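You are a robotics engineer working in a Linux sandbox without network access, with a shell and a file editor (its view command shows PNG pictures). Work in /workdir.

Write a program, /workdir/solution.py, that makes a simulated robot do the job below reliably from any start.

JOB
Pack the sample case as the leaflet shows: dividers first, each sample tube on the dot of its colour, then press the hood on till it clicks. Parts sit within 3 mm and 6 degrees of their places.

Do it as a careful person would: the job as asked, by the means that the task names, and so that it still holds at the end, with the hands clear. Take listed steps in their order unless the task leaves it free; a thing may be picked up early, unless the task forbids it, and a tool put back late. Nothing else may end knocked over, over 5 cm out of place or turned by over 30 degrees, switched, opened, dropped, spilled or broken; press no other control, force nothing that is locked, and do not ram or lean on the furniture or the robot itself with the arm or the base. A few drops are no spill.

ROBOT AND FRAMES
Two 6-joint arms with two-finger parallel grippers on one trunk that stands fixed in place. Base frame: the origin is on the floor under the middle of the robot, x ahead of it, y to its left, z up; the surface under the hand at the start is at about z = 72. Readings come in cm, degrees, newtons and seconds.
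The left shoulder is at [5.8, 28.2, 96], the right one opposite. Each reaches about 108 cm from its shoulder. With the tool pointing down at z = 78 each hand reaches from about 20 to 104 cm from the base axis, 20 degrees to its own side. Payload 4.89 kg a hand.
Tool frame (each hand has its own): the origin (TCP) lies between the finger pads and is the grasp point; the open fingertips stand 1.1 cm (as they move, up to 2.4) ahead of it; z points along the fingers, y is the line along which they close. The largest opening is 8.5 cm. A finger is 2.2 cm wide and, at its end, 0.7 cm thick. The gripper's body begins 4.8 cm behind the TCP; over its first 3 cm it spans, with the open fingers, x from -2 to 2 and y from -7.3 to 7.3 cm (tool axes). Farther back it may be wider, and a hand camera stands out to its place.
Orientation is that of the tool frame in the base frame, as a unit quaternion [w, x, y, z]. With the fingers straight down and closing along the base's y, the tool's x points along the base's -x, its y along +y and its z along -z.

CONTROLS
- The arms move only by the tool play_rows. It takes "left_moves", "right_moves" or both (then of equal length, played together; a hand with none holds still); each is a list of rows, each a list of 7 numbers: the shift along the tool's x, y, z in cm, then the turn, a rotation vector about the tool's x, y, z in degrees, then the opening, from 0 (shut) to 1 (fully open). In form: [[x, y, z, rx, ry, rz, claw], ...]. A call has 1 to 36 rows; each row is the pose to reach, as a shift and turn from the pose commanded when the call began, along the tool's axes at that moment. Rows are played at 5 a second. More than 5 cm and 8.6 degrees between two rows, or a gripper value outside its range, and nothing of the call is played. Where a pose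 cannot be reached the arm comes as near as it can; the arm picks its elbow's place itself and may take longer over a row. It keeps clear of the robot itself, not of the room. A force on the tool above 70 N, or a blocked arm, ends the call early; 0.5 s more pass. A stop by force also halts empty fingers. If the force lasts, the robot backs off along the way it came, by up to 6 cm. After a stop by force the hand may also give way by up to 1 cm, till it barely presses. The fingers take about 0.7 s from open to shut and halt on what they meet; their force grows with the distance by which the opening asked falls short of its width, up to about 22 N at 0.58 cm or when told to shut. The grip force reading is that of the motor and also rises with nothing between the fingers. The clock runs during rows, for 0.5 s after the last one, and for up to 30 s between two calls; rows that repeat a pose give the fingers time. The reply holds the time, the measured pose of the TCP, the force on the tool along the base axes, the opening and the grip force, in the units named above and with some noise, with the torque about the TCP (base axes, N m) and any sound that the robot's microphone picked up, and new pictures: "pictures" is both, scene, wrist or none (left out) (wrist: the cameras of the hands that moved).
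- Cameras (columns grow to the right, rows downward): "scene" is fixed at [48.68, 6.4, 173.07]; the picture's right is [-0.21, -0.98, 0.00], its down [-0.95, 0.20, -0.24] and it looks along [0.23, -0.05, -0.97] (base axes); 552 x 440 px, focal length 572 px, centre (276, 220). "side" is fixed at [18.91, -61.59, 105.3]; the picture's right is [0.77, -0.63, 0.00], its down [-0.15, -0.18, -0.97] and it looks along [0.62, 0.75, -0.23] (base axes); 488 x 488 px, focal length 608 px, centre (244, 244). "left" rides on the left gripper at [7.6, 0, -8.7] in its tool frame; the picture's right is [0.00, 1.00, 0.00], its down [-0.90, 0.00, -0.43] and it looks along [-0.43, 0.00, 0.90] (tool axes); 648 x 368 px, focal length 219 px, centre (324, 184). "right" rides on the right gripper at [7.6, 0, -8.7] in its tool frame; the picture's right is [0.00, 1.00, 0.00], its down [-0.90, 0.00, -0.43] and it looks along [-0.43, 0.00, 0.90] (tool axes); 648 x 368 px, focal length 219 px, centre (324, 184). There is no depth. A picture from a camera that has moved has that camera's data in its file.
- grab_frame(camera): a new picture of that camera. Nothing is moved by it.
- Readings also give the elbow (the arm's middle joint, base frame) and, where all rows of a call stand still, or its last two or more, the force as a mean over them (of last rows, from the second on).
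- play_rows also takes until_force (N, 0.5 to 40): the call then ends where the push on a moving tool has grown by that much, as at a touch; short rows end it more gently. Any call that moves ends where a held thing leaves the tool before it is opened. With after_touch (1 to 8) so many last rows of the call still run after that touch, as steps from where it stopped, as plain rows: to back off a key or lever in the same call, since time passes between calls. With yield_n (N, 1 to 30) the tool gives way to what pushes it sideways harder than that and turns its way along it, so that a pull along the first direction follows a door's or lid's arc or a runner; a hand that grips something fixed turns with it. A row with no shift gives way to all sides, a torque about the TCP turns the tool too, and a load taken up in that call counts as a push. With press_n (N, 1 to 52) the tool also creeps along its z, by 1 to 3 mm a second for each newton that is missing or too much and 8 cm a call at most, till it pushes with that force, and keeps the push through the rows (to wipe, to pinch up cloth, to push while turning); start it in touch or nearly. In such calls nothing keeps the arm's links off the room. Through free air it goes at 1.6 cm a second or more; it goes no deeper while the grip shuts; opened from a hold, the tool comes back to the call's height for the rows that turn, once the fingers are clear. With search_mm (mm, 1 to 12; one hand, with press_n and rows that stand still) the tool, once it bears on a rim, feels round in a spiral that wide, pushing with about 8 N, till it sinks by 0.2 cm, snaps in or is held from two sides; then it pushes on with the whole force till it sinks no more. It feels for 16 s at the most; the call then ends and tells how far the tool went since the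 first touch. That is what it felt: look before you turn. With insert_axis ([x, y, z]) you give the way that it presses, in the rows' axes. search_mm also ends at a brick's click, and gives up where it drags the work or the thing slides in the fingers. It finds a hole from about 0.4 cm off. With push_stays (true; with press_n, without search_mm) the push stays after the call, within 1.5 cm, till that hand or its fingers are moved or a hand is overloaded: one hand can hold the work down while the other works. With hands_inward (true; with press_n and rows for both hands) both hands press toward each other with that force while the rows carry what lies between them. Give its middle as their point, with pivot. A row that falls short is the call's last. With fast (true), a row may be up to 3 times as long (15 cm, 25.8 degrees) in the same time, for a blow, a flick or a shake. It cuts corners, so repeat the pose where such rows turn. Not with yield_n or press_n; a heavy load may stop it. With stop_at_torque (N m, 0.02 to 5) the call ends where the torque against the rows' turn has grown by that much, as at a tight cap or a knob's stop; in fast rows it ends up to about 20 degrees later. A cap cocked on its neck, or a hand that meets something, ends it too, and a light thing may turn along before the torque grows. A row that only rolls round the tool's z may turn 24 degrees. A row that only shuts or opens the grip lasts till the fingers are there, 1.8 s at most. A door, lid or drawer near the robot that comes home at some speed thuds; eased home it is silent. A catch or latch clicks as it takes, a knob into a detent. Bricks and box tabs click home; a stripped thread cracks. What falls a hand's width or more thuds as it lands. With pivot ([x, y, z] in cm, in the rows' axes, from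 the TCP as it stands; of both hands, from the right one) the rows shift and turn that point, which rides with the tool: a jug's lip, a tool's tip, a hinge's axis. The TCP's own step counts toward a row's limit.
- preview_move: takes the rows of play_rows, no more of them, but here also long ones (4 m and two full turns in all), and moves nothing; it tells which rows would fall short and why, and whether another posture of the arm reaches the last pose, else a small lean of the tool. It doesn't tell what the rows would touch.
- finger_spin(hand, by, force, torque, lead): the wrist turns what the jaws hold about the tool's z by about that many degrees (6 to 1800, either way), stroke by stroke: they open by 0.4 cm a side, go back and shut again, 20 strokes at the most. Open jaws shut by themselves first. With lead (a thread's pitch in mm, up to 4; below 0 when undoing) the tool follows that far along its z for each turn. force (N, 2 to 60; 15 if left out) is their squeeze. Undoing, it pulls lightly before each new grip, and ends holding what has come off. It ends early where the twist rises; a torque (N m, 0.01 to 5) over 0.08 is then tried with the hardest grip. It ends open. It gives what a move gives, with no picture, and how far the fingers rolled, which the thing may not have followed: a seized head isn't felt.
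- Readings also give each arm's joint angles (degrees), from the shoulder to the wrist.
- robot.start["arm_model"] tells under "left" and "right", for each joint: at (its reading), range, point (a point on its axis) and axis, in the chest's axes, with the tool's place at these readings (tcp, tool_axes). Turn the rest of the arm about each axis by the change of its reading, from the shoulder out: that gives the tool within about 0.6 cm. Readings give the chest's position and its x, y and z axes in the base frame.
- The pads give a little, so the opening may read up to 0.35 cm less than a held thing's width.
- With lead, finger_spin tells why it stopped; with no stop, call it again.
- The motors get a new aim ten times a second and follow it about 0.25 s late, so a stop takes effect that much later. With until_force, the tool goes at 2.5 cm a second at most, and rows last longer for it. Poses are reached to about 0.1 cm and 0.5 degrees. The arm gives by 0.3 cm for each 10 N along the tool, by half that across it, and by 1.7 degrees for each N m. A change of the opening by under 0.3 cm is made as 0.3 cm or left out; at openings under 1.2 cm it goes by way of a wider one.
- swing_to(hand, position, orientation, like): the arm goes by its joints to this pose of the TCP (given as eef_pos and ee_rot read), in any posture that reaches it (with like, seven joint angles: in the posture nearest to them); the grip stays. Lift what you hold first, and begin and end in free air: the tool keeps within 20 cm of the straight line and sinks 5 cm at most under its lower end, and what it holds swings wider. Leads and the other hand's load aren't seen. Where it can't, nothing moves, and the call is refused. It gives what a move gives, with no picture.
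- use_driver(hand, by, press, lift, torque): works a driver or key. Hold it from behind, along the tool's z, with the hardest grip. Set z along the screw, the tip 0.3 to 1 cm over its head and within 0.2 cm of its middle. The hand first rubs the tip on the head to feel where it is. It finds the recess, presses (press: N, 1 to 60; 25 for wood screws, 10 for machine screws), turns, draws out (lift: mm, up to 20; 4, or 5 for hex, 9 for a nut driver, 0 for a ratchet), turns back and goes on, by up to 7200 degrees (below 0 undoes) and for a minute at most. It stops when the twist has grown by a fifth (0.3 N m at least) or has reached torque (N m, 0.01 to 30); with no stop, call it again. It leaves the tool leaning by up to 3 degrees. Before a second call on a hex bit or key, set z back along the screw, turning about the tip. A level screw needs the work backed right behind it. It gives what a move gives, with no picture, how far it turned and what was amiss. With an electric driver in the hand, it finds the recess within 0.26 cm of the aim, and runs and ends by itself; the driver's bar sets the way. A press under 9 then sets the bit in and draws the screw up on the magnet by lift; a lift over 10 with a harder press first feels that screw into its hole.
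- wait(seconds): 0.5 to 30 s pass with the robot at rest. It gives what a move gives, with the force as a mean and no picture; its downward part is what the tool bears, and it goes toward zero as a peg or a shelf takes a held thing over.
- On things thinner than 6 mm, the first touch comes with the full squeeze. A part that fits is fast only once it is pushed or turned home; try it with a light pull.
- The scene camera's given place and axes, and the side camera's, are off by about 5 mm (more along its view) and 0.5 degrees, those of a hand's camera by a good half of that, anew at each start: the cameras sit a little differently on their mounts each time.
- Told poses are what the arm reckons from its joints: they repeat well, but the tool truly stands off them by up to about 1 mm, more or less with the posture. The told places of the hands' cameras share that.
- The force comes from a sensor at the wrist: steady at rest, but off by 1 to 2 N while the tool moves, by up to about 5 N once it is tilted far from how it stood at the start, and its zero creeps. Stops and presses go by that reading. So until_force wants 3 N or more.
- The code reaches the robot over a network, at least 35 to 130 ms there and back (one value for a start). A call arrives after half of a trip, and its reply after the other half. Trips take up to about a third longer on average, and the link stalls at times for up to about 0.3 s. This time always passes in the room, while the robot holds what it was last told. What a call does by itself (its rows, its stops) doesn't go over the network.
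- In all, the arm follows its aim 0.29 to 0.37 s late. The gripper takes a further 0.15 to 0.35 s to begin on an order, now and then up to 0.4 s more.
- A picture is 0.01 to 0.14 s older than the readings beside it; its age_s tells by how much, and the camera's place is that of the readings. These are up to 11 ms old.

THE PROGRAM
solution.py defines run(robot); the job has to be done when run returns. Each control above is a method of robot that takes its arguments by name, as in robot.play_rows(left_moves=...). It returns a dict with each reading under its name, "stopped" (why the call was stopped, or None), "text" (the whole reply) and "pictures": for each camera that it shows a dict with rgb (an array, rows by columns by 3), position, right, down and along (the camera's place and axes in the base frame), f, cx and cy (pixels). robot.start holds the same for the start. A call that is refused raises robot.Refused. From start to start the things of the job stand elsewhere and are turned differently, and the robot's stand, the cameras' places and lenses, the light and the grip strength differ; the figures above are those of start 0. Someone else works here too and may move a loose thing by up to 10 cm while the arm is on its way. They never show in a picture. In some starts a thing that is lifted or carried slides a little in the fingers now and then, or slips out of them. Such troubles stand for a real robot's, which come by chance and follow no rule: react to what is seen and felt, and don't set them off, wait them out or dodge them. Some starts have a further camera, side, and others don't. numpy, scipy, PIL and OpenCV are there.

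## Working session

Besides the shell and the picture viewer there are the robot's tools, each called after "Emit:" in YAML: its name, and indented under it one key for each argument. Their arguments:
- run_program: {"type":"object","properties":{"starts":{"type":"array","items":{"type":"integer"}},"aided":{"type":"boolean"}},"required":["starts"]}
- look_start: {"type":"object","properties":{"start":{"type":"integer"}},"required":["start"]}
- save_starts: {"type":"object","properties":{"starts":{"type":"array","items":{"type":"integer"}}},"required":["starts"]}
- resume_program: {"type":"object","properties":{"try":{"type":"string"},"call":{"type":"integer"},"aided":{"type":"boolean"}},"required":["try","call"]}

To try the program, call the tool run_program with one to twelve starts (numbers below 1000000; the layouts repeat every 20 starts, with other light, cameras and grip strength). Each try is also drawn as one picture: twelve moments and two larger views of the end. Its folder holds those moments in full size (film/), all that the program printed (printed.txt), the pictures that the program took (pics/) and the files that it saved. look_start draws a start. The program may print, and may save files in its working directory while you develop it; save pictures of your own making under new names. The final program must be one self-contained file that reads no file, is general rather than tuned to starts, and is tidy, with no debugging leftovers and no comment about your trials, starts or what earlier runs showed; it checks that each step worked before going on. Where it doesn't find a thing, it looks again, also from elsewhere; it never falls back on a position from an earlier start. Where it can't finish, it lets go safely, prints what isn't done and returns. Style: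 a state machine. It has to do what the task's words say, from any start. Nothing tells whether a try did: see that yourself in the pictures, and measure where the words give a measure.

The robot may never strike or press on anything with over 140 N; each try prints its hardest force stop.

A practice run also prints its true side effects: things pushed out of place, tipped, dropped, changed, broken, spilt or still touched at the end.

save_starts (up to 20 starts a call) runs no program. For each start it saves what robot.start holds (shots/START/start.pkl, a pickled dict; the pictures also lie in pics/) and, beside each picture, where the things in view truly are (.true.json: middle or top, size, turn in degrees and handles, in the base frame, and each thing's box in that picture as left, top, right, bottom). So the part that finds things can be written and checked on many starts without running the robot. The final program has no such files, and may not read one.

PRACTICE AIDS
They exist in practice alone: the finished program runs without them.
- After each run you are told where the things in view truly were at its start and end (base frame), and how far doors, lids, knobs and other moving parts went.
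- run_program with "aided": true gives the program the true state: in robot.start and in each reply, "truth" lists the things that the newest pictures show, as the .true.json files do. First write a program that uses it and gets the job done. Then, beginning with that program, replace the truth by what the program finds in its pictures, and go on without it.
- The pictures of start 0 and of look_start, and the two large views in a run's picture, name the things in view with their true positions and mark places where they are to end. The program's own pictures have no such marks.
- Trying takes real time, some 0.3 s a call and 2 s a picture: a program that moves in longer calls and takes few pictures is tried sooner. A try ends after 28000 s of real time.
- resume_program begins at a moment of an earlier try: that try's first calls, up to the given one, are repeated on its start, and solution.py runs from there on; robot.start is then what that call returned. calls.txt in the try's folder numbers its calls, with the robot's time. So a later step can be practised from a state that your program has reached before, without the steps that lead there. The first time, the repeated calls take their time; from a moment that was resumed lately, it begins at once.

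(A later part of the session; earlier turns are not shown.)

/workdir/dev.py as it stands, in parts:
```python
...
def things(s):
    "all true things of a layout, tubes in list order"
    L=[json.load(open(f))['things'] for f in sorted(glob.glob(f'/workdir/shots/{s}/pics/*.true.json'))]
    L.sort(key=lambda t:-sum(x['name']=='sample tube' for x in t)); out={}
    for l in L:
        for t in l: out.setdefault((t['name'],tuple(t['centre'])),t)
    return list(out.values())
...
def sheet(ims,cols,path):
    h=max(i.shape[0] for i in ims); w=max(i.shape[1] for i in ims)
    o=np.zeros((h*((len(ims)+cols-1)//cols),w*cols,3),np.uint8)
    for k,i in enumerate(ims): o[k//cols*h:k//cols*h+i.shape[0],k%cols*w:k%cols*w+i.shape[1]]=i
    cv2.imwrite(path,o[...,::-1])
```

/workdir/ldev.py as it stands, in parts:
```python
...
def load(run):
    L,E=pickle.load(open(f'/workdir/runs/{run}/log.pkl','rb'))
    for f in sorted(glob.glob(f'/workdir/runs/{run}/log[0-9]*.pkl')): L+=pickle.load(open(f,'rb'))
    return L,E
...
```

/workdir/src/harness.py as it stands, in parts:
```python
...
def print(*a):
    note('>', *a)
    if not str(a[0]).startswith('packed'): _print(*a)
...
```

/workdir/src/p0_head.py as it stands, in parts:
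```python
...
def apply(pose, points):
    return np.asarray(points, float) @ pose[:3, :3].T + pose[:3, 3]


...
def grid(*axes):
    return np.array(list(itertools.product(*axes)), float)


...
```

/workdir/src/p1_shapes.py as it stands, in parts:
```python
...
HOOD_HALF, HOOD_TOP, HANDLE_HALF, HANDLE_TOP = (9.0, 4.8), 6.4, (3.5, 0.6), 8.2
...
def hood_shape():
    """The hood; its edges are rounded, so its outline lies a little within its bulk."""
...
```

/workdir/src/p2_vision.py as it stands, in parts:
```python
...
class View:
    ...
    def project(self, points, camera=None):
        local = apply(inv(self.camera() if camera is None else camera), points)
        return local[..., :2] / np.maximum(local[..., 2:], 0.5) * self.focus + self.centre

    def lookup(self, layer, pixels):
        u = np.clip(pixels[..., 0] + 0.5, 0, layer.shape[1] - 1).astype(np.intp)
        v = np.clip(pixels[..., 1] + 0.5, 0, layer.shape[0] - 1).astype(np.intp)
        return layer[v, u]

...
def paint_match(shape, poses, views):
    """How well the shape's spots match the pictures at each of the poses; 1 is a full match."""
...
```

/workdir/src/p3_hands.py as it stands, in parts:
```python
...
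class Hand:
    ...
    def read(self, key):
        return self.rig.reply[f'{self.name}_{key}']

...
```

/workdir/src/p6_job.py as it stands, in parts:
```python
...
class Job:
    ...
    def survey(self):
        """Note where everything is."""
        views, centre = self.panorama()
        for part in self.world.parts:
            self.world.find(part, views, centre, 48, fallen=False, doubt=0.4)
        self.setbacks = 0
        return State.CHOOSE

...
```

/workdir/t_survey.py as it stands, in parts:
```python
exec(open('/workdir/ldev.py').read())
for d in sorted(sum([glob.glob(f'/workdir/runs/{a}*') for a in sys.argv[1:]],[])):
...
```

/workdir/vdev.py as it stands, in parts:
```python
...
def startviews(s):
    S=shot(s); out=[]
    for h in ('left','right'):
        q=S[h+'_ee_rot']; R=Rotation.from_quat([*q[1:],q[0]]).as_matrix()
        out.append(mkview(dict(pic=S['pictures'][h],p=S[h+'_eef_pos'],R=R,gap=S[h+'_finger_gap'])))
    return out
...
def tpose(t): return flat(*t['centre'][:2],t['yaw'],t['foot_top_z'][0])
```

```bash
cd /workdir && cat src/p4_parts.py src/p0_head.py
```

```text
# ---------------------------------------------------------------- parts

LEVEL = np.array([0.5, 0.5, 0, 0, 0, 4.0])
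ON_EDGE = np.array([0.6, 0.25, 0.3, 0, 1.0, 3.0])
UNCALIBRATED = np.array([0.5, 0.5, 0.6, 0.7, 0.7, 4.0])


class Grip(NamedTuple):
    """A way to hold a part, in the part's frame."""
    pose: np.ndarray      # of the tool
    away: np.ndarray      # the direction that the hand comes from
    width: float          # between the pads
    opening: float        # to come with
    cost: float
    final: bool           # whether the part can go into the case like this

    @classmethod
    def at(cls, spot, lean, width, opening, cost=0.0, final=True):
        """Down the spot's z with the fingertips at its origin, closing along its y and leaning about that line."""
        slope = np.sin(np.radians(lean))
        tips = spot @ move(-1.2 * slope, 0, 1.1 * abs(slope)) @ DOWN @ turn('y', lean)
        pose = tips @ move(z=-fingertip(width))
        return cls(pose, spot[:3, 2] if abs(lean) < 40 else -pose[:3, 2], width, opening, cost, final)

    def tool(self, pose, distance=0.0):
        """The tool's pose for a part at a pose, while it is still some way off."""
        return pose @ move(*distance * self.away) @ self.pose

    def slide(self):
        """How freely the part can shift and turn between the pads, in its own axes."""
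        closing = abs(self.pose[:3, 1]) > 0.7
        return np.r_[np.where(closing, 0.06, 0.25), np.where(closing, 2.5, 0.7)]


class Part:
    """A thing to pack. `seat` is its place in the case's frame, `pose` where it was last seen.

    It has one shape for when it stands as it should, and one for when it is held or has fallen.
    """

    def __init__(self, name, seat, standing, loose):
        self.name, self.seat = name, seat
        self.shape, self.standing, self.loose = standing, standing, loose
        self.pose = None
        self.home = None     # where it stood when a hand first went for it
        self.packed = self.inspected = False
        self.misses = []     # where it seemed to be, but wasn't at a closer look
        self.fumbles = []    # the tool's poses at which it could not be taken

    def seats(self, case):
        """The poses in which the part is rightly in the case."""
        return [case @ self.seat @ turn('z', yaw) for yaw in self.twins]

    def sits_in(self, case):
        error = between(nearest(self.seats(case), self.pose), self.pose)
        return norm(error[:3]) < 0.35 and norm(error[3:] * (1, 1, self.play[5] > 0)) < 5

    def middle(self, pose=None):
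        return apply(self.pose if pose is None else pose, self.height / 2 * UP)

    def blocks(self):
        return [] if self.pose is None else [block.at(self.pose) for block in self.shape.blocks]

    def lookalikes(self, pose):
        """The poses that are easily taken for this one."""
        return [pose]


class Divider(Part):
    height, twins = HIGH, (0, 180)
    entry = hover = RIM - FLOOR
    slack = 0.25
    play = np.array([0.3, 0.15, 0.25, 3, 3, 2])
    tumble = np.array([0.5, 0.4, 0.4, 12, 5, 5])
    paint, heart, stray = 'white', (0, 0, HIGH / 2), 13
    rests = [np.eye(4), move(0, HIGH / 2, THICK) @ turn('x', 90)]

    def __init__(self, name, half, seat):
        super().__init__(name, seat, divider_shape(half), plate_shape(half))
        self.half = half
        xs, edge, inward = (CROSSINGS, HIGH, -1) if half == LONG else ([0], 0, 1)
        self.notches = np.vstack([grid(xs, (-THICK, THICK), edge + inward * np.linspace(0.3, 1.05, 4)),
                                  grid(xs, (-0.03, 0.03), [edge])])

    def attitudes(self):
        return [turn('xyz', angles) for angles in grid(range(-60, 91, 30), range(-24, 25, 12), range(0, 180, 9))]

    def turn_right_way(self, views, others):
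        """Its outline is the same either way up; go by the side on which the notches show."""
        flipped = self.pose @ move(z=HIGH) @ turn('x', 180)
        this, that = (notching(apply(pose, self.notches), pose[:3, 0], views, others + self.blocks())
                      for pose in (self.pose, flipped))
        if that > this:
            self.shape, self.pose = self.loose, flipped

    def levelled(self):
        """Its pose when it is set upright with the lower end raised to the higher one."""
        ends = apply(self.pose, [(-self.half, 0, 0), (self.half, 0, 0)])
        return flat(*ends.mean(0)[:2], bearing(self.pose[:, 0]), ends[:, 2].max())

    def grips(self):
        """By its faces, beside where another one will cross it. One that has fallen, also by its edges or its ends."""
        offsets, aside = ((0, 6.2), (4.6, 6.8)) if self.half == LONG else ((2.05,), (1.4, 2.9))
        grips = [Grip.at(move(x, 0, 1.0), lean, 2 * THICK, 1.8, 4.0 * (x > PITCH))
                 for x in offsets for lean in (0, -12, 12, -24, 24)]
        grips += [Grip.at(move(x, 0, z), 0, 2 * THICK, opening, 5.0)
                  for x in offsets for z, opening in ((1.6, 2.4), (2.0, 1.4))]
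        face = move(0, -THICK, HIGH / 2) @ turn('x', -90)
        for yaw in (0, 180):
            grips += [Grip.at(move(s * x) @ face @ turn('z', yaw), lean, HIGH, opening, cost, False)
                      for x in aside for s in (-1, 1) for lean in (0, -25, 25) for opening, cost in ((3.4, 20), (3.0, 21.5))]
            grips += [Grip.at(move(x, 0, z) @ turn('y', 180) @ turn('z', yaw), lean, 2 * THICK, 1.8, cost, False)
                      for x in aside for lean in (-35, 35) for z, cost in ((1.5, 20), (0.7, 24))]
            if self.half == SHORT:
                grips += [Grip.at(face @ turn('z', yaw + 90), 0, 2 * SHORT, FULL_OPENING, 24, False)]
        return grips


class Tube(Part):
    height, twins = KNOB_TOP, range(0, 360, 15)
    entry, hover = RIM - FLOOR, KNOB_TOP
    slack = 0.4
    play = np.array([0.4, 0.4, 0.2, 1.5, 1.5, 0])
    tumble = np.array([0.5, 0.5, 0.4, 7, 7, 0])
    heart, stray = (0, 0, 5.3), 24
    rests = [move(z=z) @ turn('y', slope) @ move(z=-KNOB_TOP / 2) for slope, z in ((90, TUBE_RADIUS), (131, 2.7))]

    def __init__(self, colour):
        super().__init__(f'{colour} tube', move(*DOTS[colour], FLOOR), tube_shape(colour, True), tube_shape(colour, False))
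        self.paint = colour

    def attitudes(self):
        return [turn('yz', (slope, yaw)) for slope in range(0, 181, 15)
                for yaw in np.linspace(0, 360, 1 + int(24 * np.sin(np.radians(slope))), endpoint=False)]

    def lookalikes(self, pose):
        swings = [move(z=CAP_TOP) @ turn(axis, angle) @ move(z=-CAP_TOP) for axis in 'xy' for angle in (-9, 9)]
        return [pose @ change for change in swings + [move(z=shift) for shift in (0, -0.6, 0.6)]]

    def grips(self):
        """By its knob. One that lies, by its body, or slantwise by its knob where the body is hemmed in."""
        knob = move(z=CAP_TOP + 0.2)
        grips = [Grip.at(knob, lean, 2 * KNOB_RADIUS, 3.4, (lean / 30) ** 2) for lean in range(0, -33, -8)]
        grips += [Grip.at(knob, lean, 2 * KNOB_RADIUS, 3.0, 24) for lean in (-45, -55, -65)]
        return grips + [Grip.at(move(-0.7, 0, z) @ turn('y', 90) @ turn('z', yaw), lean, 2 * TUBE_RADIUS, opening, cost, False)
                        for z, opening, cost in ((2.3, 5.0, 20), (2.3, 4.3, 21), (1.4, 4.3, 22))
                        for yaw in (0, 180) for lean in (-35, 0, 35)]


class Hood(Part):
    height, twins = HANDLE_TOP, (0, 180)
    entry, hover = RIM - LEDGE, FLOOR + KNOB_TOP - LEDGE
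    slack = 0.55
    play = np.array([0.5, 0.5, 0.1, 0.3, 0.3, 3])
    tumble = np.array([0.6, 0.6, 0.6, 6, 5, 5])
    paint, heart, stray = 'grey', (0, 0, 7.4), 20
    rests = []

    def __init__(self):
        super().__init__('hood', move(z=LEDGE), hood_shape(), hood_shape())

    def attitudes(self):
        return [turn('xyz', angles) for angles in grid(range(-36, 37, 12), range(-20, 21, 10), range(0, 180, 10))]

    def grips(self):
        """The handle is taken by its sides; by its ends only where the arm must lean that way to reach it."""
        spot = move(z=HOOD_TOP + 0.2)
        return ([Grip.at(spot, lean, 2 * HANDLE_HALF[1], 4.0) for lean in range(-30, 31, 10)]
                + [Grip.at(spot @ turn('z', 90), lean, 2 * HANDLE_HALF[0], 8.4, 5.0) for lean in range(-32, 1, 8)])


def packing_list():
    """The parts in the leaflet's order."""
    parts = [Divider('long divider', LONG, move(z=FLOOR))]
    parts += [Divider(f'{name} short divider', SHORT, flat(x, 0, 90, FLOOR))
              for name, x in zip(('first', 'second', 'third'), CROSSINGS)]
    parts += [Tube(colour) for colour in ('black', 'red', 'yellow', 'blue', 'purple', 'orange', 'green', 'white')]
    return parts + [Hood()]


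"""Pack the sample case: dividers, each tube on the dot of its colour, then the hood.

The things are found with the two hand cameras by fitting their shapes to the pictures.
A state machine takes them in the leaflet's order and checks each one before it goes on.
Lengths are in cm, angles in degrees, forces in N; a pose is a 4 x 4 matrix.
"""
import itertools
from enum import Enum, auto
from functools import cached_property
from typing import NamedTuple

import cv2
import numpy as np
from numpy.linalg import inv, norm
from scipy.ndimage import gaussian_filter1d
from scipy.spatial.transform import Rotation

TABLE = 72.0
UP = np.array([0.0, 0.0, 1.0])


# ---------------------------------------------------------------- poses

def move(x=0.0, y=0.0, z=0.0):
    pose = np.eye(4)
    pose[:3, 3] = x, y, z
    return pose


def turn(axis, degrees):
    pose = np.eye(4)
    pose[:3, :3] = Rotation.from_euler(axis, degrees, degrees=True).as_matrix()
    return pose


def flat(x, y, yaw, z=TABLE):
    return move(x, y, z) @ turn('z', yaw)


def step(values):
    """The pose of a shift and a rotation vector (six values), or the poses of many."""
    values = np.asarray(values, float)
    pose = np.tile(np.eye(4), values.shape[:-1] + (1, 1))
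    pose[..., :3, :3] = Rotation.from_rotvec(values[..., 3:], degrees=True).as_matrix()
    pose[..., :3, 3] = values[..., :3]
    return pose


def between(first, second):
    """The shift and rotation vector that lead from one pose to another, in the first one's axes."""
    change = inv(first) @ second
    return np.r_[change[:3, 3], Rotation.from_matrix(change[:3, :3]).as_rotvec(degrees=True)]


def apply(pose, points):
    return np.asarray(points, float) @ pose[:3, :3].T + pose[:3, 3]


def place(pose):
    return pose[:3, 3]


def placed(pose, point):
    """The same orientation at another place."""
    return move(*(np.asarray(point) - place(pose))) @ pose


def nearest(poses, pose):
    """Of several poses, the one that is turned least against a given one."""
    return max(poses, key=lambda other: (other[:3, :3] * pose[:3, :3]).sum())


def bearing(vector):
    return np.degrees(np.arctan2(vector[1], vector[0]))


def tilt(pose):
    return np.degrees(np.arccos(np.clip(pose[2, 2], -1, 1)))


def wrap(angle, period=360):
    return (angle + period / 2) % period - period / 2


def unit(vectors):
    return vectors / (norm(vectors, axis=-1, keepdims=True) + 1e-12)


def grid(*axes):
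    return np.array(list(itertools.product(*axes)), float)


def circle(count):
    angles = np.arange(count) * 2 * np.pi / count
    return np.c_[np.cos(angles), np.sin(angles), np.zeros(count)]
```

```bash
cd /workdir && cat src/p3_hands.py; cat ldev.py; cat t_fall2.py; cat tmp/tp.py
```

```text
# ---------------------------------------------------------------- hands

FULL_OPENING = 8.5
CLEAR_HEIGHT = TABLE + 9.5
DOWN = np.diag([-1.0, 1.0, -1.0, 1.0])
LENS = (7.6, 0.0, -8.7)


class Trouble(Exception):
    """A step did not work as it should."""


class Misfit(Trouble):
    """A part will not go in, however it is tried."""


def hand_blocks(tool, gap):
    return [block.at(tool) for block in finger_blocks(gap) + WRIST]


def lowest(blocks):
    return min(block.corners()[:, 2].min() for block in blocks)


def room(blocks, others):
    """The least gap between two sets of boxes, where they are near each other."""
    gaps = [one.gap(other) for one in blocks for other in others
            if norm(place(one.pose) - place(other.pose)) < norm(one.half) + norm(other.half) + 3]
    return min(gaps + [3.0])


def raised(pose, height):
    return move(z=height) @ pose


class Posture(NamedTuple):
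    stretch: float    # from the shoulder to the end of the forearm
    bottom: float     # the height of that end's underside
    roll: float       # of the wrist
    aside: float      # how far the tool points out of the arm's plane


class Rig:
    """The robot with its two hands and its latest readings."""

    def __init__(self, robot):
        self.robot, self.reply = robot, robot.start
        self.hands = [Hand(self, 'left', 1), Hand(self, 'right', -1)]
        self.hands[0].other, self.hands[1].other = self.hands[::-1]
        self.clicked = False

    def play(self, **arguments):
        try:
            self.reply = self.robot.play_rows(**arguments)
        except self.robot.Refused as refusal:
            raise Trouble(f'a move was refused: {refusal}') from refusal
        self.clicked |= any(sound in self.reply['text'] for sound in ('snap', 'click'))
        return self.reply


class Hand:
    def __init__(self, rig, name, side):
        self.rig, self.name, self.side = rig, name, side
        self.other = None
        self.mount = np.zeros(6)
        self.aim, self.opening = self.pose, min(self.gap, FULL_OPENING)
        self.home = flat(44, 50 * side, 0, TABLE + 28) @ DOWN
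        self.base = np.add(rig.reply['chest position'], rig.reply['arm_model'][name]['point'][0])

    def read(self, key):
        return self.rig.reply[f'{self.name}_{key}']

    @property
    def pose(self):
        w, x, y, z = self.read('ee_rot')
        pose = move(*self.read('eef_pos'))
        pose[:3, :3] = Rotation.from_quat([x, y, z, w]).as_matrix()
        return pose

    @property
    def gap(self):
        return max(self.read('finger_gap'), 0.0)

    def holds(self, width):
        return self.opening == 0 and 0.55 * width < self.gap < min(1.5 * width, width + 0.3)

    def posture(self, tool):
        """How the arm stands when the tool is at a pose."""
        wrist = apply(tool, (0, 0, -24.2)) - self.base
        radius = max(np.hypot(*wrist[:2]), 14.0)
        heading = np.radians(bearing(wrist)) + self.side * np.arcsin(13.4 / radius)
        ahead = np.array([np.cos(heading), np.sin(heading), 0])
        across = np.array([-ahead[1], ahead[0], 0])
        link = unit(np.cross(tool[:3, 2], across))
        joint = wrist - 10 * link
        roll = np.degrees(np.arctan2(link @ tool[:3, 1], -link @ tool[:3, 0]))
        return Posture(np.hypot(joint @ ahead, joint[2]), self.base[2] + joint[2] - 6.3, roll,
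                       np.degrees(np.arcsin(across @ tool[:3, 2])))

    def effort(self, tool):
        """How awkward a pose is for this arm; infinite where it is out of reach or the forearm comes low."""
        stretch, bottom, roll, aside = self.posture(tool)
        if not 24 < stretch < 80.3 or bottom < CLEAR_HEIGHT or abs(roll) > 160 or abs(aside) > 68:
            return np.inf
        return (max(stretch - 72, 0) / 6) ** 2 + (roll / 90) ** 2 + (max(-self.side * tool[1, 3], 0) / 20) ** 2

    def follow(self, poses, **options):
        """Move through some poses, a row each. Tells whether a touch ended the move."""
        rows = [[*between(self.aim, pose).tolist(), self.opening / FULL_OPENING] for pose in poses]
        stopped = self.rig.play(**{f'{self.name}_moves': rows}, **options)['stopped']
        error = between(poses[-1], self.pose)
        astray = norm(error[:3]) > 1.0 or norm(error[3:]) > 4
        if stopped or astray or 'press_n' in options:
            self.aim = self.pose
        elif np.any(np.abs(rows)[:, :6] > 1e-6):
            self.aim = poses[-1] @ step(0.3 * error)
        if stopped and 'held thing' in stopped:
            raise Trouble('it slipped out of the fingers')
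        if stopped and 'blocked' in stopped or (stopped or astray) and not {'until_force', 'press_n'} & set(options):
            raise Trouble(f'the {self.name} hand did not get there: {stopped}')
        return bool(stopped or astray)

    def go(self, target=None, opening=None, pace=4.0, hold=0, **options):
        """Move straight to a pose, `pace` cm a row, and stay there for `hold` rows."""
        self.opening = self.opening if opening is None else opening
        way = np.zeros(6) if target is None else between(self.aim, target)
        count = int(np.clip(np.ceil(max(norm(way[:3]) / pace, norm(way[3:]) / 8)), 1, 36 - hold))
        shares = np.minimum(np.arange(1, count + hold + 1) / count, 1)
        return self.follow(self.aim @ step(shares[:, None] * way), **options)

    def feel(self, target, force=4.0, pace=0.5, **options):
        """Move slowly to a pose; tells whether something was met on the way."""
        return self.go(target, pace=pace, until_force=force, **options)

    def jiggle(self, directions, width):
        """Bear down lightly and slide to and fro, so that a part that has caught on an edge drops in."""
        shifts = [share * width * way for way in directions for share in (0.5, 1, 1, 0, -1, -1, -0.5, 0)]
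        self.follow([move(*shift) @ raised(self.aim, -0.1) for shift in shifts])

    def push(self, force):
        self.go(hold=7, press_n=force, insert_axis=(-self.aim[2, :3]).tolist())

    def grip(self, opening):
        self.go(opening=opening, hold=3)

    def rise(self, load=(), pace=2.0):
        """Go straight up till the hand and its load are above everything on the table."""
        missing = CLEAR_HEIGHT - lowest(hand_blocks(self.aim, self.gap) + [block.at(self.aim) for block in load])
        if missing > 0.6:
            self.go(raised(self.aim, missing), pace=pace)

    def travel(self, target, opening=None, pace=4.0, **options):
        """Move through free air, turning the wrist the way that keeps it within its range."""
        first, last = self.posture(self.aim).roll, self.posture(target).roll
        if abs(last - first) > 90:
            start, end = self.aim @ turn('z', -first), target @ turn('z', -last)
            self.go(start @ step(between(start, end) / 2) @ turn('z', (first + last) / 2), opening, pace)
        self.go(target, opening, pace, **options)

    def park(self):
        if norm(between(self.aim, self.home)) > 2:
            self.rise()
            self.travel(self.home)

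    def take_turn(self):
        """Have the other hand make room, and get clear of the table."""
        self.other.park()
        self.rise()

    def view(self, picture):
        return View(picture, self.mount, [block.at(self.pose) for block in finger_blocks(self.gap)]
                    + hand_blocks(self.other.pose, self.other.gap))

    def look(self, target=None, opening=None, pace=4.0):
        """A picture from a pose, taken at rest."""
        if target is None:
            return self.view(self.rig.robot.grab_frame(camera=self.name)['pictures'][self.name])
        self.travel(target, opening, pace, hold=2, pictures='wrist')
        return self.view(self.rig.reply['pictures'][self.name])

    def viewpoint(self, point, distance, yaw=0.0, pitch=0.0, roll=0.0):
        """A pose within reach from which the camera sees a point clear of the fingers."""
        outward = flat(*point[:2], bearing(np.subtract(point, self.base)), point[2])
        stand = DOWN @ turn('yx', (pitch, roll)) @ move(0.22 * distance - LENS[0], 0, -distance - LENS[2])
        for leans, share in itertools.product((range(0, 26, 5), range(30, 56, 5), (-10, -20, -30)), (1, 0.6, 0.3, 0)):
            for lean in leans:
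                tool = outward @ turn('y', -lean) @ turn('z', share * yaw - 10 * self.side) @ stand
                tool = raised(tool, max(CLEAR_HEIGHT - lowest(hand_blocks(tool, FULL_OPENING)), 0))
                stretch, _, twist, _ = self.posture(tool)
                if stretch < 78 and abs(twist) < 140 and self.side * tool[1, 3] > -32 and self.effort(tool) < np.inf:
                    return tool
        raise Trouble(f'the {self.name} hand finds no place to look from')


exec(open('/workdir/vdev.py').read())
for f in sorted(glob.glob('/workdir/src/p[3-9]_*.py')): exec(open(f).read())
def load(run):
    L,E=pickle.load(open(f'/workdir/runs/{run}/log.pkl','rb'))
    for f in sorted(glob.glob(f'/workdir/runs/{run}/log[0-9]*.pkl')): L+=pickle.load(open(f,'rb'))
    return L,E
def lview(l,mount=None):
    pic={**l['pic'],'rgb':cv2.imdecode(l['pic']['rgb'],1)}
    return View(pic,l['mount'].copy() if mount is None else mount,[b.at(l['T']) for b in finger_blocks(l['gap'])]+hand_blocks(l['To'],l['gapo']))
PARTS={p.name:p for p in packing_list()}
def show(run,ids,z=3,crop=(200,150),cols=3,path='/workdir/tmp/a.png',kinds=None):
    L,E=load(run); ims=[]
    for i in ids:
        v=lview(L[i]); items=[]
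        for k,ix,pose,x in E:
            if i in ix and pose is not None and (kinds is None or k in kinds):
                items.append((case_shape([n.split()[0] for n in x]) if k=='case' else PARTS[x].loose if k in('measure','loose') else PARTS[x].standing,pose))
        im=draw(v,items,z,crop if items else None) if items or not crop else cv2.resize(v.rgb,(int(crop[0]*z),int(crop[0]*z*368/648)))
        cv2.putText(im,str(i),(5,20),0,.7,(255,255,0),2); ims.append(im)
    sheet(ims,cols,path)
"""t_fall2.py KIND RUNPREFIXES : parallel offline test, remembers results to show changes"""
import os; os.environ['OMP_NUM_THREADS']=os.environ['OPENBLAS_NUM_THREADS']='1'
exec(open('/workdir/t_fall.py').read().split("if __name__")[0])
cv2.setNumThreads(1)
from multiprocessing import Pool
def one(run):
    out=[]
    if not os.path.exists(f'/workdir/runs/{run}/log.pkl'): return out
    for run,st,ix,w,part,V,T in cases([run],int(os.environ.get("PER",2))):
        if kind not in part.name: continue
        if ONLY and f'{run[-3:]}:{ix[0]}' not in ONLY: continue
        c=np.r_[part.middle()[:2],TABLE+2]; part.pose=None; part.home=np.eye(4)
        if not T or min(norm(np.subtract(t['centre'],c)[:2]) for t in T)>(14 if st=='seek' else 11): continue
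        t0=time.process_time(); who={}
        for n in ('standing','lying','on_edge','fallen'):
            def mk(n,f):
                def g(*a):
                    o=f(*a)
                    for s in o: who[id(s.pose)]=(n,s)
                    return o
                return g
            setattr(w,n,mk(n,getattr(w,n)))
        ok=w.find(part,V,c,part.stray if st=='seek' else 13,doubt=.15*(st=='seek')); line='none'; good=False; by=''
        if ok:
            t=min(T,key=lambda t:norm(part.middle()-t['centre'])); e=part.middle()-t['centre']; dt=tilt(part.pose)-t['tilt']
            by,s=who.get(id(part.pose)) or min(who.values(),key=lambda x:(round(norm(part.middle(x[1].pose)-part.middle()),3)))
            line='%s tilt %.0f/%d %.2f+%.2f %s'%(e,tilt(part.pose),t['tilt'],s.edges,s.paint,by)
            good=norm(e)<.4 and abs(dt)<(11 if by in('standing','on_edge') else 4)
        if ONLY or not good:
            t=min(T,key=lambda t:norm(np.subtract(t['centre'],c)))
            near=sorted((round(float(norm(part.middle(s.pose)-t['centre'])),1),n,round(float(tilt(s.pose))),'%.2f+%.2f'%(s.edges,s.paint)) for n,s in who.values())[:3]
            print(f'{run[-3:]}:{ix[0]}',part.name[:12],st,line,'| nearest',' '.join('%s/%s/%s/%s'%x for x in near),flush=True)
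        out.append((good,by,time.process_time()-t0))
    return out
kind=sys.argv[1]; ONLY=[a for a in sys.argv[2:] if ':' in a]
runs=[d.split('/')[-1] for a in sys.argv[2:] if ':' not in a for d in sorted(glob.glob(f'/workdir/runs/{a}*'))]
if ONLY: runs=[r for r in runs if any(o[:3]==r[-3:] for o in ONLY)]
with Pool(2) as p: R=sum(p.map(one,runs,1),[])
import collections
print(sum(r[0] for r in R),'of',len(R),dict(collections.Counter(r[1] for r in R if r[0])),'cpu/find %.1f'%np.mean([r[2] for r in R]))
exec(open('/workdir/t_fall.py').read().split("if __name__")[0])
def world_at(run,i):
    L,E=load(run); S=pickle.load(open(f'/workdir/runs/{run}/snap.pkl','rb')); s=S[max(c for c in S if c<L[i]['call'])]
    w=World(); w.case,w.rack=s['case'],s['rack']; w.parts[:]=[p for p in w.parts if p.name in s['parts']]
    for p in w.parts: p.pose,p.packed,p.inspected,lo=s['parts'][p.name]; p.shape=p.loose if lo else p.standing; p.home=s['homes'][p.name]
    return L,w,[p for p in w.parts if p.name==s['part']][0]
def truth_near(L,ids,name,pt):
    return min([t for i in ids for t in L[i]['truth'] if t['name'].endswith(name)],key=lambda t:norm(np.subtract(t['centre'],pt)))
```

```bash
cd /workdir && cat vdev.py; echo ------; cat dev.py | head -80; echo -----; ls shots | wc -l; ls shots/56 shots/56/pics; cat src/harness.py
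```

```text
import pickle,json,glob,time,sys
for f in ('p0_head','p1_shapes','p2_vision'): exec(open(f'/workdir/src/{f}.py').read())
from dev import shot,things,sheet
np.set_printoptions(precision=2,suppress=True,linewidth=170)
def tool(p,R):
    T=move(*p); T[:3,:3]=R; return T
def mkview(l,mount=None):
    pic=l['pic']; v=View(pic,np.zeros(6) if mount is None else mount)
    T=l['T'] if 'T' in l else tool(l['p'],l['R'])
    v.blocks=[b.at(T) for b in finger_blocks(l['gap'])]; return v
def startviews(s):
    S=shot(s); out=[]
    for h in ('left','right'):
        q=S[h+'_ee_rot']; R=Rotation.from_quat([*q[1:],q[0]]).as_matrix()
        out.append(mkview(dict(pic=S['pictures'][h],p=S[h+'_eef_pos'],R=R,gap=S[h+'_finger_gap'])))
    return out
def draw(view,items,z=2,crop=None,others=(),mask=False):
    im=view.rgb.copy()
    if mask: im[~view.clear]=(im[~view.clear]*.6+(90,0,90)).astype(np.uint8)
    im=cv2.resize(im,None,fx=z,fy=z,interpolation=cv2.INTER_CUBIC); P=[]
    for shape,pose in items:
        pts,pix,nn,sg=view.outline(shape,pose,others); P.append(view.project(apply(pose,shape.edges[:,:3])))
        if not len(pts): continue
        off,st=view.trace(pix,nn,sg,2)
        for p,o,s in zip(pix,off,st):
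            cv2.circle(im,tuple(((p+.5)*z*16-8).astype(int).tolist()),14,(0,255,0) if abs(o)<.9 and s>.015 else (255,0,0),-1,cv2.LINE_AA,4)
    if crop:
        c=np.vstack(P).mean(0) if crop is True or len(crop)==2 else crop[2:]; w,h=(200,150) if crop is True else crop[:2]
        x0=int(np.clip(c[0]-w/2,0,648-w)*z); y0=int(np.clip(c[1]-h/2,0,368-h)*z); im=im[y0:y0+int(h*z),x0:x0+int(w*z)]
    return im
def tthings(l):
    T=l['truth']; return T['things'] if isinstance(T,dict) else T
def tpose(t): return flat(*t['centre'][:2],t['yaw'],t['foot_top_z'][0])
------
import pickle,json,glob,cv2,numpy as np
from scipy.spatial.transform import Rotation as Rot
np.set_printoptions(precision=2,suppress=True,linewidth=170)
def Rz(d): return Rot.from_euler('z',d,degrees=True).as_matrix()
def shot(s): return pickle.load(open(f'/workdir/shots/{s}/start.pkl','rb'))
def things(s):
    "all true things of a layout, tubes in list order"
    L=[json.load(open(f))['things'] for f in sorted(glob.glob(f'/workdir/shots/{s}/pics/*.true.json'))]
    L.sort(key=lambda t:-sum(x['name']=='sample tube' for x in t)); out={}
    for l in L:
        for t in l: out.setdefault((t['name'],tuple(t['centre'])),t)
    return list(out.values())
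def P2(pic,X):
    q=(np.asarray(X,float)-pic['position'])@np.array([pic['right'],pic['down'],pic['along']]).T
    return q[...,:2]/q[...,2:]*pic['f']+[pic['cx']-.5,pic['cy']-.5]
def sheet(ims,cols,path):
    h=max(i.shape[0] for i in ims); w=max(i.shape[1] for i in ims)
    o=np.zeros((h*((len(ims)+cols-1)//cols),w*cols,3),np.uint8)
    for k,i in enumerate(ims): o[k//cols*h:k//cols*h+i.shape[0],k%cols*w:k%cols*w+i.shape[1]]=i
    cv2.imwrite(path,o[...,::-1])
-----
100
shots/56:
pics
start.pkl

shots/56/pics:
000_left.json
000_left.png
000_left.true.json
000_right.json
000_right.png
000_right.true.json
000_scene.json
000_scene.png
000_scene.true.json
000_side.json
000_side.png
000_side.true.json


# ================================================================ DEV HARNESS (not in the final program)
import sys, pickle, time, traceback, copy
np.set_printoptions(precision=2, suppress=True, linewidth=170)
LOG = []; EVENTS = []; NOTES = []; JOB = [None]; STATE = ['']; CALLS = [0]
def note(*a):
    NOTES.append(' '.join(str(x) for x in a))
def _truth(r):
    T = r.get('truth')
    return None if T is None else (T['things'] if isinstance(T, dict) else T)
_view = Hand.view
def view(self, picture):
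    v = _view(self, picture); j = JOB[0]; r = LASTR[0]
    v.index = len(LOG)
    LOG.append(dict(pic={**picture, 'rgb': cv2.imencode('.png', picture['rgb'])[1]}, hand=self.name, T=self.pose, gap=self.gap, To=self.other.pose, gapo=self.other.gap,
                    mount=self.mount.copy(), truth=_truth(r), state=STATE[0], part=j.part.name if j.part else None, call=CALLS[0]))
    return v
Hand.view = view
LASTR = [None]
class Spy:
    def __init__(s, robot): s.robot = robot; s.start = robot.start; s.Refused = robot.Refused
    def __getattr__(s, n):
        def f(**k):
            r = getattr(s.robot, n)(**k); LASTR[0] = r; CALLS[0] += 1
            extra = [l for l in r['text'].split('\n') if l and not l.startswith(('time', 'left_', 'right_', 'chest', 'right joints', 'left joints'))] if n == 'play_rows' else []
            if n == 'play_rows':
                h = 'left' if 'left_moves' in k else 'right'
                if extra or r['stopped'] or 'press_n' in k:
                    note('   #%d' % CALLS[0], h[0], np.array(r[h + '_eef_pos']), 'F', r[h + '_contact_force'], 'T', r[h + '_ft_torque'], 'gap', r[h + '_finger_gap'], (r['stopped'] or '').replace('the force on the tool changed by as much as', 'force')[:60], [e[:150] for e in extra if e[:20] not in (r['stopped'] or '')])
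            return r
        return f
def _near(name, pose, part):
    want = {'Divider': 'divider', 'Tube': 'sample tube', 'Hood': 'case hood'}[type(part).__name__] if part else 'sample case'
    mid = part.middle(pose) if part else apply(pose, 1.55 * UP)
    T = [t for l in LOG[-2:] for t in (l['truth'] or []) if t['name'].endswith(want)]
    if not T: return ''
    t = min(T[::-1], key=lambda t: round(norm(mid - t['centre']), 1))
    return 'err%s tilt %.1f/%s' % (mid - t['centre'], tilt(pose), t['tilt'])
_S = Sighting.__init__
SIGHT = []
def _sinit(s, *a, **k): _S(s, *a, **k); SIGHT.append('%.2f+%.2f' % (s.edges, s.paint))
Sighting.__init__ = _sinit
def _wrap(cls, name, after):
    old = getattr(cls, name)
    def new(self, *a, **k):
        n = len(SIGHT); out = old(self, *a, **k); after(self, out, a, ' '.join(SIGHT[n:][:7]).replace('0.', '.')); return out
    setattr(cls, name, new)
def _ix(views): return [v.index for v in views]
_wrap(World, 'find_case', lambda w, o, a, s: (note('  case', _ix(a[0]), o if o is None else round(o, 2), s, _near('', w.case, None) if o is not None else ''), EVENTS.append(('case', _ix(a[0]), w.case, [p.name for p in w.parts if p.packed]))))
_wrap(World, 'find', lambda w, o, a, s: (note('  find', a[0].name, _ix(a[1]), o, s, (_near('', a[0].pose, a[0]) + (' LOOSE' if a[0].shape is a[0].loose else '')) if o else ''), EVENTS.append(('loose' if a[0].shape is a[0].loose else 'find', _ix(a[1]), a[0].pose if o else None, a[0].name))))
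_wrap(World, 'refine', lambda w, o, a, s: (note('  refine', a[0].name, _ix(a[1]), o, s, _near('', a[0].pose, a[0])), EVENTS.append(('loose' if a[0].shape is a[0].loose else 'refine', _ix(a[1]), a[0].pose, a[0].name))))
_wrap(World, 'confirm', lambda w, o, a, s: note('  confirm', o, between(w.case @ a[0].seat, a[0].pose)))
_wrap(World, 'fallen', lambda w, o, a, s: note('  fallen', ' '.join('%.2f+%.2f' % (x.edges, x.paint) for x in o)))
_m = Job.see_hold
def see_hold(j, views):
    g = j.grip; o = _m(j, views)
    note('  hold', _ix(views), ' '.join(SIGHT[-2:]), 'slid', between(inv(g.pose), inv(j.grip.pose)), _near('', j.part.pose, j.part))
    EVENTS.append(('loose', _ix(views), j.part.pose, j.part.name)); return o
Job.see_hold = see_hold
_ch = Job.check_hold
def check_hold(j):
    _ch(j)
    if sys._getframe(1).f_code.co_name == 'lower': note('  height', round(j.height(), 2))
Job.check_hold = check_hold
_sv = Job.side_view
def side_view(j, p):
    t = _sv(j, p); d = unit(apply(t, LENS)[:2] - p[:2]); note('  side az %.0f off %.0f' % (bearing(d), np.degrees(np.arccos(min(1, abs(d @ j.hand.pose[:2, 1])))))); return t
Job.side_view = side_view
_pg = plan_grasp
def plan_grasp(*a):
    t = time.process_time(); o = _pg(*a)
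    if len(a) > 3: return o
    note('  plan', o.hand and (o.hand.name, 'cost %.1f slant %.0f width %.1f' % (o.cost, 180 - tilt(o.pose @ o.grip.pose), o.grip.width), o.grip.final), 'cpu %.1f' % (time.process_time() - t)); return o
CAL = []
_cal = calibrate
def calibrate(*a):
    o = _cal(*a); CAL.append((round(o[1], 2), _near('', o[0], None))); return o
SNAP = {}
for st in State:
    if hasattr(Job, st.name.lower()):
        def mk(n, old):
            def new(j):
                STATE[0] = n; w = j.world
                SNAP[CALLS[0]] = dict(state=n, case=w.case, rack=w.rack, parts={p.name: (p.pose, p.packed, p.inspected, p.shape is p.loose) for p in w.parts}, part=j.part.name if j.part else None, homes={p.name: p.home for p in w.parts},
                                      hand=j.rig.hands.index(j.hand) if j.hand else None, grip=j.grip and tuple(j.grip), origin=j.origin, setbacks=j.setbacks, clicked=j.rig.clicked, mounts=[h.mount.copy() for h in j.rig.hands],
                                      aims=[h.aim for h in j.rig.hands], openings=[h.opening for h in j.rig.hands], uncal=len(j.uncalibrated))
                note(n.upper(), j.part.name if j.part else '', j.hand.name if j.hand else '', '#%d' % CALLS[0], 't=%.0f' % j.rig.reply['time'])
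                try: return old(j)
                except Trouble as t: note('TROUBLE', t); raise
                finally:
                    if n == 'calibrate': note('  mounts', j.rig.hands[0].mount, j.rig.hands[1].mount, ' '.join(SIGHT[-8:]), CAL[-1:])
            return new
        setattr(Job, st.name.lower(), mk(st.name.lower(), getattr(Job, st.name.lower())))
_print = print
def print(*a):
    note('>', *a)
    if not str(a[0]).startswith('packed'): _print(*a)
def restore(j, s):
    w = j.world; w.case, w.rack = s['case'], s['rack']
    if isinstance(s['parts'], list): s['part'] = None if s['part'] is None else w.parts[s['part']].name; s['parts'] = {p.name: x for p, x in zip(w.parts, s['parts'])}
    w.parts[:] = [p for p in w.parts if p.name in s['parts']]
    for p, (pose, packed, ins, loose) in zip(w.parts, s['parts'].values()): p.pose, p.packed, p.inspected, p.shape = pose, packed, ins, p.loose if loose else p.standing
    for p in w.parts: p.home = s['homes'][p.name] if 'homes' in s else flat(*place(w.rack)[:2], bearing(w.rack[:, 0])) @ move(0, 4.5) if p.packed or p.name == s['part'] else None
    j.part = {p.name: p for p in w.parts}.get(s['part']); j.hand = None if s['hand'] is None else j.rig.hands[s['hand']]
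    j.grip, j.origin, j.rig.clicked = s['grip'] and Grip(*s['grip']), s['origin'], s['clicked']; j.uncalibrated = j.rig.hands[2 - s['uncal']:]
    for h, m, a, o in zip(j.rig.hands, s['mounts'], s['aims'], s['openings']): h.mount[:] = m; h.aim = a; h.opening = o
    j.setbacks = s.get('setbacks', 1)
    first = [getattr(j, s['state'])]; real = j.calibrate
    j.calibrate = lambda: first.pop()() if first else real()
def run(robot):
    t0 = time.process_time(); j = JOB[0] = Job(Spy(robot)); LASTR[0] = robot.start
    if RESUME: restore(j, RESUME); CALLS[0] = RESUME['call']
    try:
        EXTRA(j); j.run()
    except Exception: _print(traceback.format_exc()[-1200:]); note(traceback.format_exc())
    finally:
        _print('calls', CALLS[0], 'pics', len(LOG), 'cpu %.0f' % (time.process_time() - t0), 't %.0f' % j.rig.reply['time'])
        pickle.dump((LOG[:50], EVENTS), open('log.pkl', 'wb')); [pickle.dump(LOG[i:i + 50], open('log%03d.pkl' % i, 'wb')) for i in range(50, len(LOG), 50)]; pickle.dump(SNAP, open('snap.pkl', 'wb')); open('notes.txt', 'w').write('\n'.join(NOTES))
RESUME = None
def EXTRA(j): pass
```

```bash
cd /workdir && cat > tmp/h1.py <<'EOF'
exec(open('/workdir/ldev.py').read())
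rows=[]; ims=[]
for s in range(100):
    T=things(s); h=[t for t in T if t['name'].endswith('case hood')]
    if not h: continue
    pose=tpose(h[0]); V=startviews(s)
    top=apply(pose,grid(np.linspace(-8,8,12),(-4,-3,-2,2,3,4),[HOOD_TOP])); han=apply(pose,grid(np.linspace(-2.8,2.8,8),[0],[HANDLE_TOP-.3]))
    for k,v in enumerate(V):
        px=v.project(top); ok=v.lookup(v.clear,px)
        if ok.mean()<.8: continue
        t=v.lookup(v.tones,px)[ok]; hh=v.lookup(v.tones,v.project(han))
        m=np.median(t,0); pm=paint_match(hood_shape(),pose[None],[v])[0]
        rows.append((s,k,*m,*t.std(0),*np.median(hh,0),pm))
        c=px.mean(0); x0=int(np.clip(c[0]-75,0,648-150)); y0=int(np.clip(c[1]-60,0,368-120))
        im=v.rgb[y0:y0+120,x0:x0+150].copy(); cv2.putText(im,'%d %.2f'%(s,pm),(2,12),0,.4,(255,0,0),1); ims.append((pm,im))
R=np.array(rows); print(len(R)); np.save('tmp/h1.npy',R)
for r in R[np.argsort(R[:,-1])][:30]: print(r)
print(np.percentile(R[:,2:],[0,5,25,50,75,95,100],axis=0))
ims.sort(key=lambda x:x[0]); sheet([i for _,i in ims[:40]],8,'tmp/a.png')
EOF
python tmp/h1.py
```

```text
61
[36.    0.    0.75  0.04 -0.05  0.07  0.02  0.02  0.59  0.02  0.05 -0.16]
[70.    0.    0.68  0.01  0.02  0.18  0.03  0.03  0.45 -0.01  0.1  -0.03]
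[16.    0.    0.68 -0.    0.04  0.25  0.03  0.02  0.49  0.02  0.05  0.02]
[54.    0.    0.63 -0.02  0.02  0.46  0.05  0.02  0.69  0.01  0.03  0.03]
[8.   0.   0.6  0.01 0.   0.09 0.01 0.02 0.6  0.01 0.07 0.09]
[88.    0.    0.29 -0.05  0.05  0.36  0.06  0.03  0.31 -0.03  0.06  0.1 ]
[95.    0.    0.72 -0.08  0.13  0.15  0.04  0.04  0.96 -0.05  0.15  0.1 ]
[62.    0.    0.86  0.02 -0.01  0.1   0.02  0.01  0.89  0.05  0.    0.11]
[82.    0.    0.25 -0.1   0.1   0.11  0.04  0.03  0.24 -0.04  0.11  0.16]
[92.    0.    0.57  0.    0.02  0.09  0.02  0.03  0.4  -0.01  0.08  0.16]
[57.    0.    0.38 -0.03  0.05  0.42  0.04  0.04  0.43 -0.    0.07  0.16]
[58.    0.    0.53 -0.07  0.1   0.14  0.03  0.03  0.26 -0.02  0.07  0.17]
[55.    0.    0.58 -0.04  0.08  0.11  0.04  0.04  0.62 -0.02  0.1   0.18]
[32.    0.    0.38 -0.09  0.09  0.12  0.04  0.05  0.48 -0.03  0.1   0.2 ]
[47.    0.    0.38 -0.07  0.09  0.08  0.02  0.02  0.49 -0.01  0.08  0.2 ]
[ 1.    0.    0.34 -0.09  0.07  0.12  0.05  0.03  0.51 -0.06  0.14  0.2 ]
[18.    1.    0.59 -0.    0.01  0.09  0.01  0.02  0.52 -0.01  0.05  0.21]
[27.    0.    0.53 -0.02  0.01  0.08  0.04  0.02  0.62  0.02  0.04  0.22]
[94.    0.    0.36 -0.08  0.08  0.28  0.04  0.04  0.54 -0.02  0.09  0.23]
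[14.    0.    0.39 -0.07  0.1   0.16  0.03  0.04  0.22 -0.01  0.08  0.23]
[ 7.    0.    0.63 -0.04  0.09  0.17  0.02  0.02  0.55 -0.    0.08  0.25]
[10.    0.    0.64 -0.03  0.06  0.18  0.04  0.03  0.59 -0.01  0.09  0.25]
[51.    0.    0.39 -0.06  0.08  0.12  0.03  0.02  0.23 -0.    0.07  0.28]
[50.    0.    0.65 -0.04  0.04  0.07  0.03  0.01  0.77  0.    0.07  0.28]
[29.    1.    0.09 -0.03 -0.    0.11  0.01  0.01  0.19 -0.02  0.02  0.3 ]
[12.    0.    0.39 -0.08  0.09  0.09  0.03  0.03  0.34 -0.02  0.08  0.3 ]
[46.    0.    0.46 -0.07  0.09  0.15  0.02  0.04  0.51 -0.01  0.11  0.31]
[36.    1.    0.15 -0.05  0.03  0.09  0.02  0.04 -0.12 -0.12  0.16  0.32]
[56.    1.    0.25 -0.05  0.04  0.24  0.03  0.02  0.22 -0.01  0.05  0.33]
[95.    1.    0.21 -0.01  0.03  0.11  0.04  0.06  0.21 -0.01  0.05  0.34]
[[ 0.02 -0.1  -0.05  0.03  0.01  0.01 -0.12 -0.12 -0.01 -0.16]
 [ 0.15 -0.09  0.    0.06  0.01  0.01 -0.01 -0.05  0.03  0.03]
 [ 0.29 -0.08  0.04  0.09  0.02  0.01  0.24 -0.02  0.06  0.2 ]
 [ 0.37 -0.06  0.06  0.11  0.03  0.02  0.46 -0.01  0.07  0.34]
 [ 0.53 -0.04  0.08  0.13  0.04  0.03  0.54 -0.    0.09  0.43]
 [ 0.68  0.01  0.1   0.28  0.05  0.04  0.69  0.02  0.13  0.66]
 [ 0.86  0.04  0.13  0.46  0.06  0.06  0.96  0.05  0.16  0.82]]
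```

View /workdir/tmp/a.png

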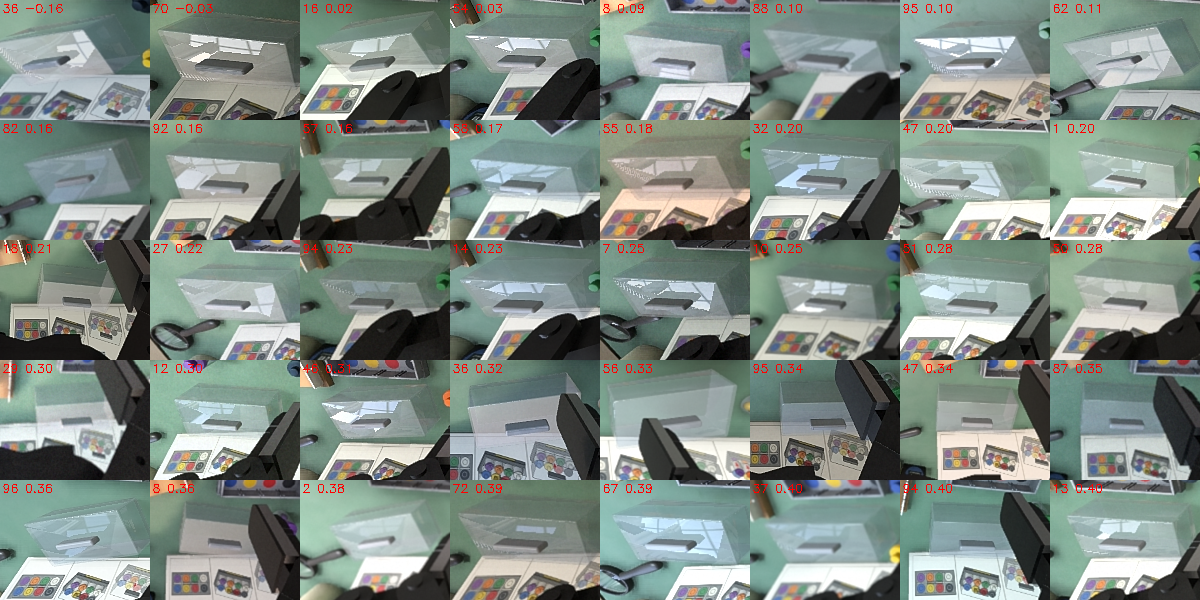

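```bash
cd /workdir && ls runs | sed 's/_start.*//' | sort | uniq -c | tail -20 | tr '\n' ' '; echo; ls runs/035_start156 runs/035_start150; cat > tmp/mk_survey.py <<'EOF'
exec(open('/workdir/ldev.py').read())
import os
out={}
for d in sorted(glob.glob('/workdir/runs/0[0-9][0-9]_start*')):
    run=d.split('/')[-1]
    if int(run[:3])<8 or not os.path.exists(d+'/log.pkl'): continue
    try: L,E=pickle.load(open(d+'/log.pkl','rb'))
    except Exception as e: print(run,e); continue
    ls=[l for l in L if l.get('state')=='survey']
    if len(ls)<4: continue
    out[run.split('start')[1]]=ls[:4]
    print(run,len(ls),end='; ',flush=True)
pickle.dump(out,open('/workdir/tmp/survey.pkl','wb')); print(len(out))
EOF
python tmp/mk_survey.py; ls -la tmp/survey.pkl
```

```text
      3 018       1 019       3 020      10 021       1 022       8 023       8 024       1 025       1 026       1 027       1 028       1 029       1 030       1 031       1 032       1 033       4 034      10 035       1 036       1 037 
runs/035_start150:
calls.txt
film.png
notes.txt
printed.txt
snap.pkl
solution.py

runs/035_start156:
calls.txt
film.png
notes.txt
printed.txt
snap.pkl
solution.py
009_start2 16; 010_start2 8; 011_start2 4; 012_start2 4; 013_start2 4; 021_start136 4; 023_start120 4; 023_start121 4; 023_start122 4; 023_start123 4; 023_start125 4; 023_start127 4; 024_start128 4; 024_start129 4; 024_start140 4; 024_start142 4; 024_start143 4; 024_start144 4; 024_start145 4; 15
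-rw-r--r-- 1 agent agent 21269724 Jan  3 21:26 tmp/survey.pkl
```

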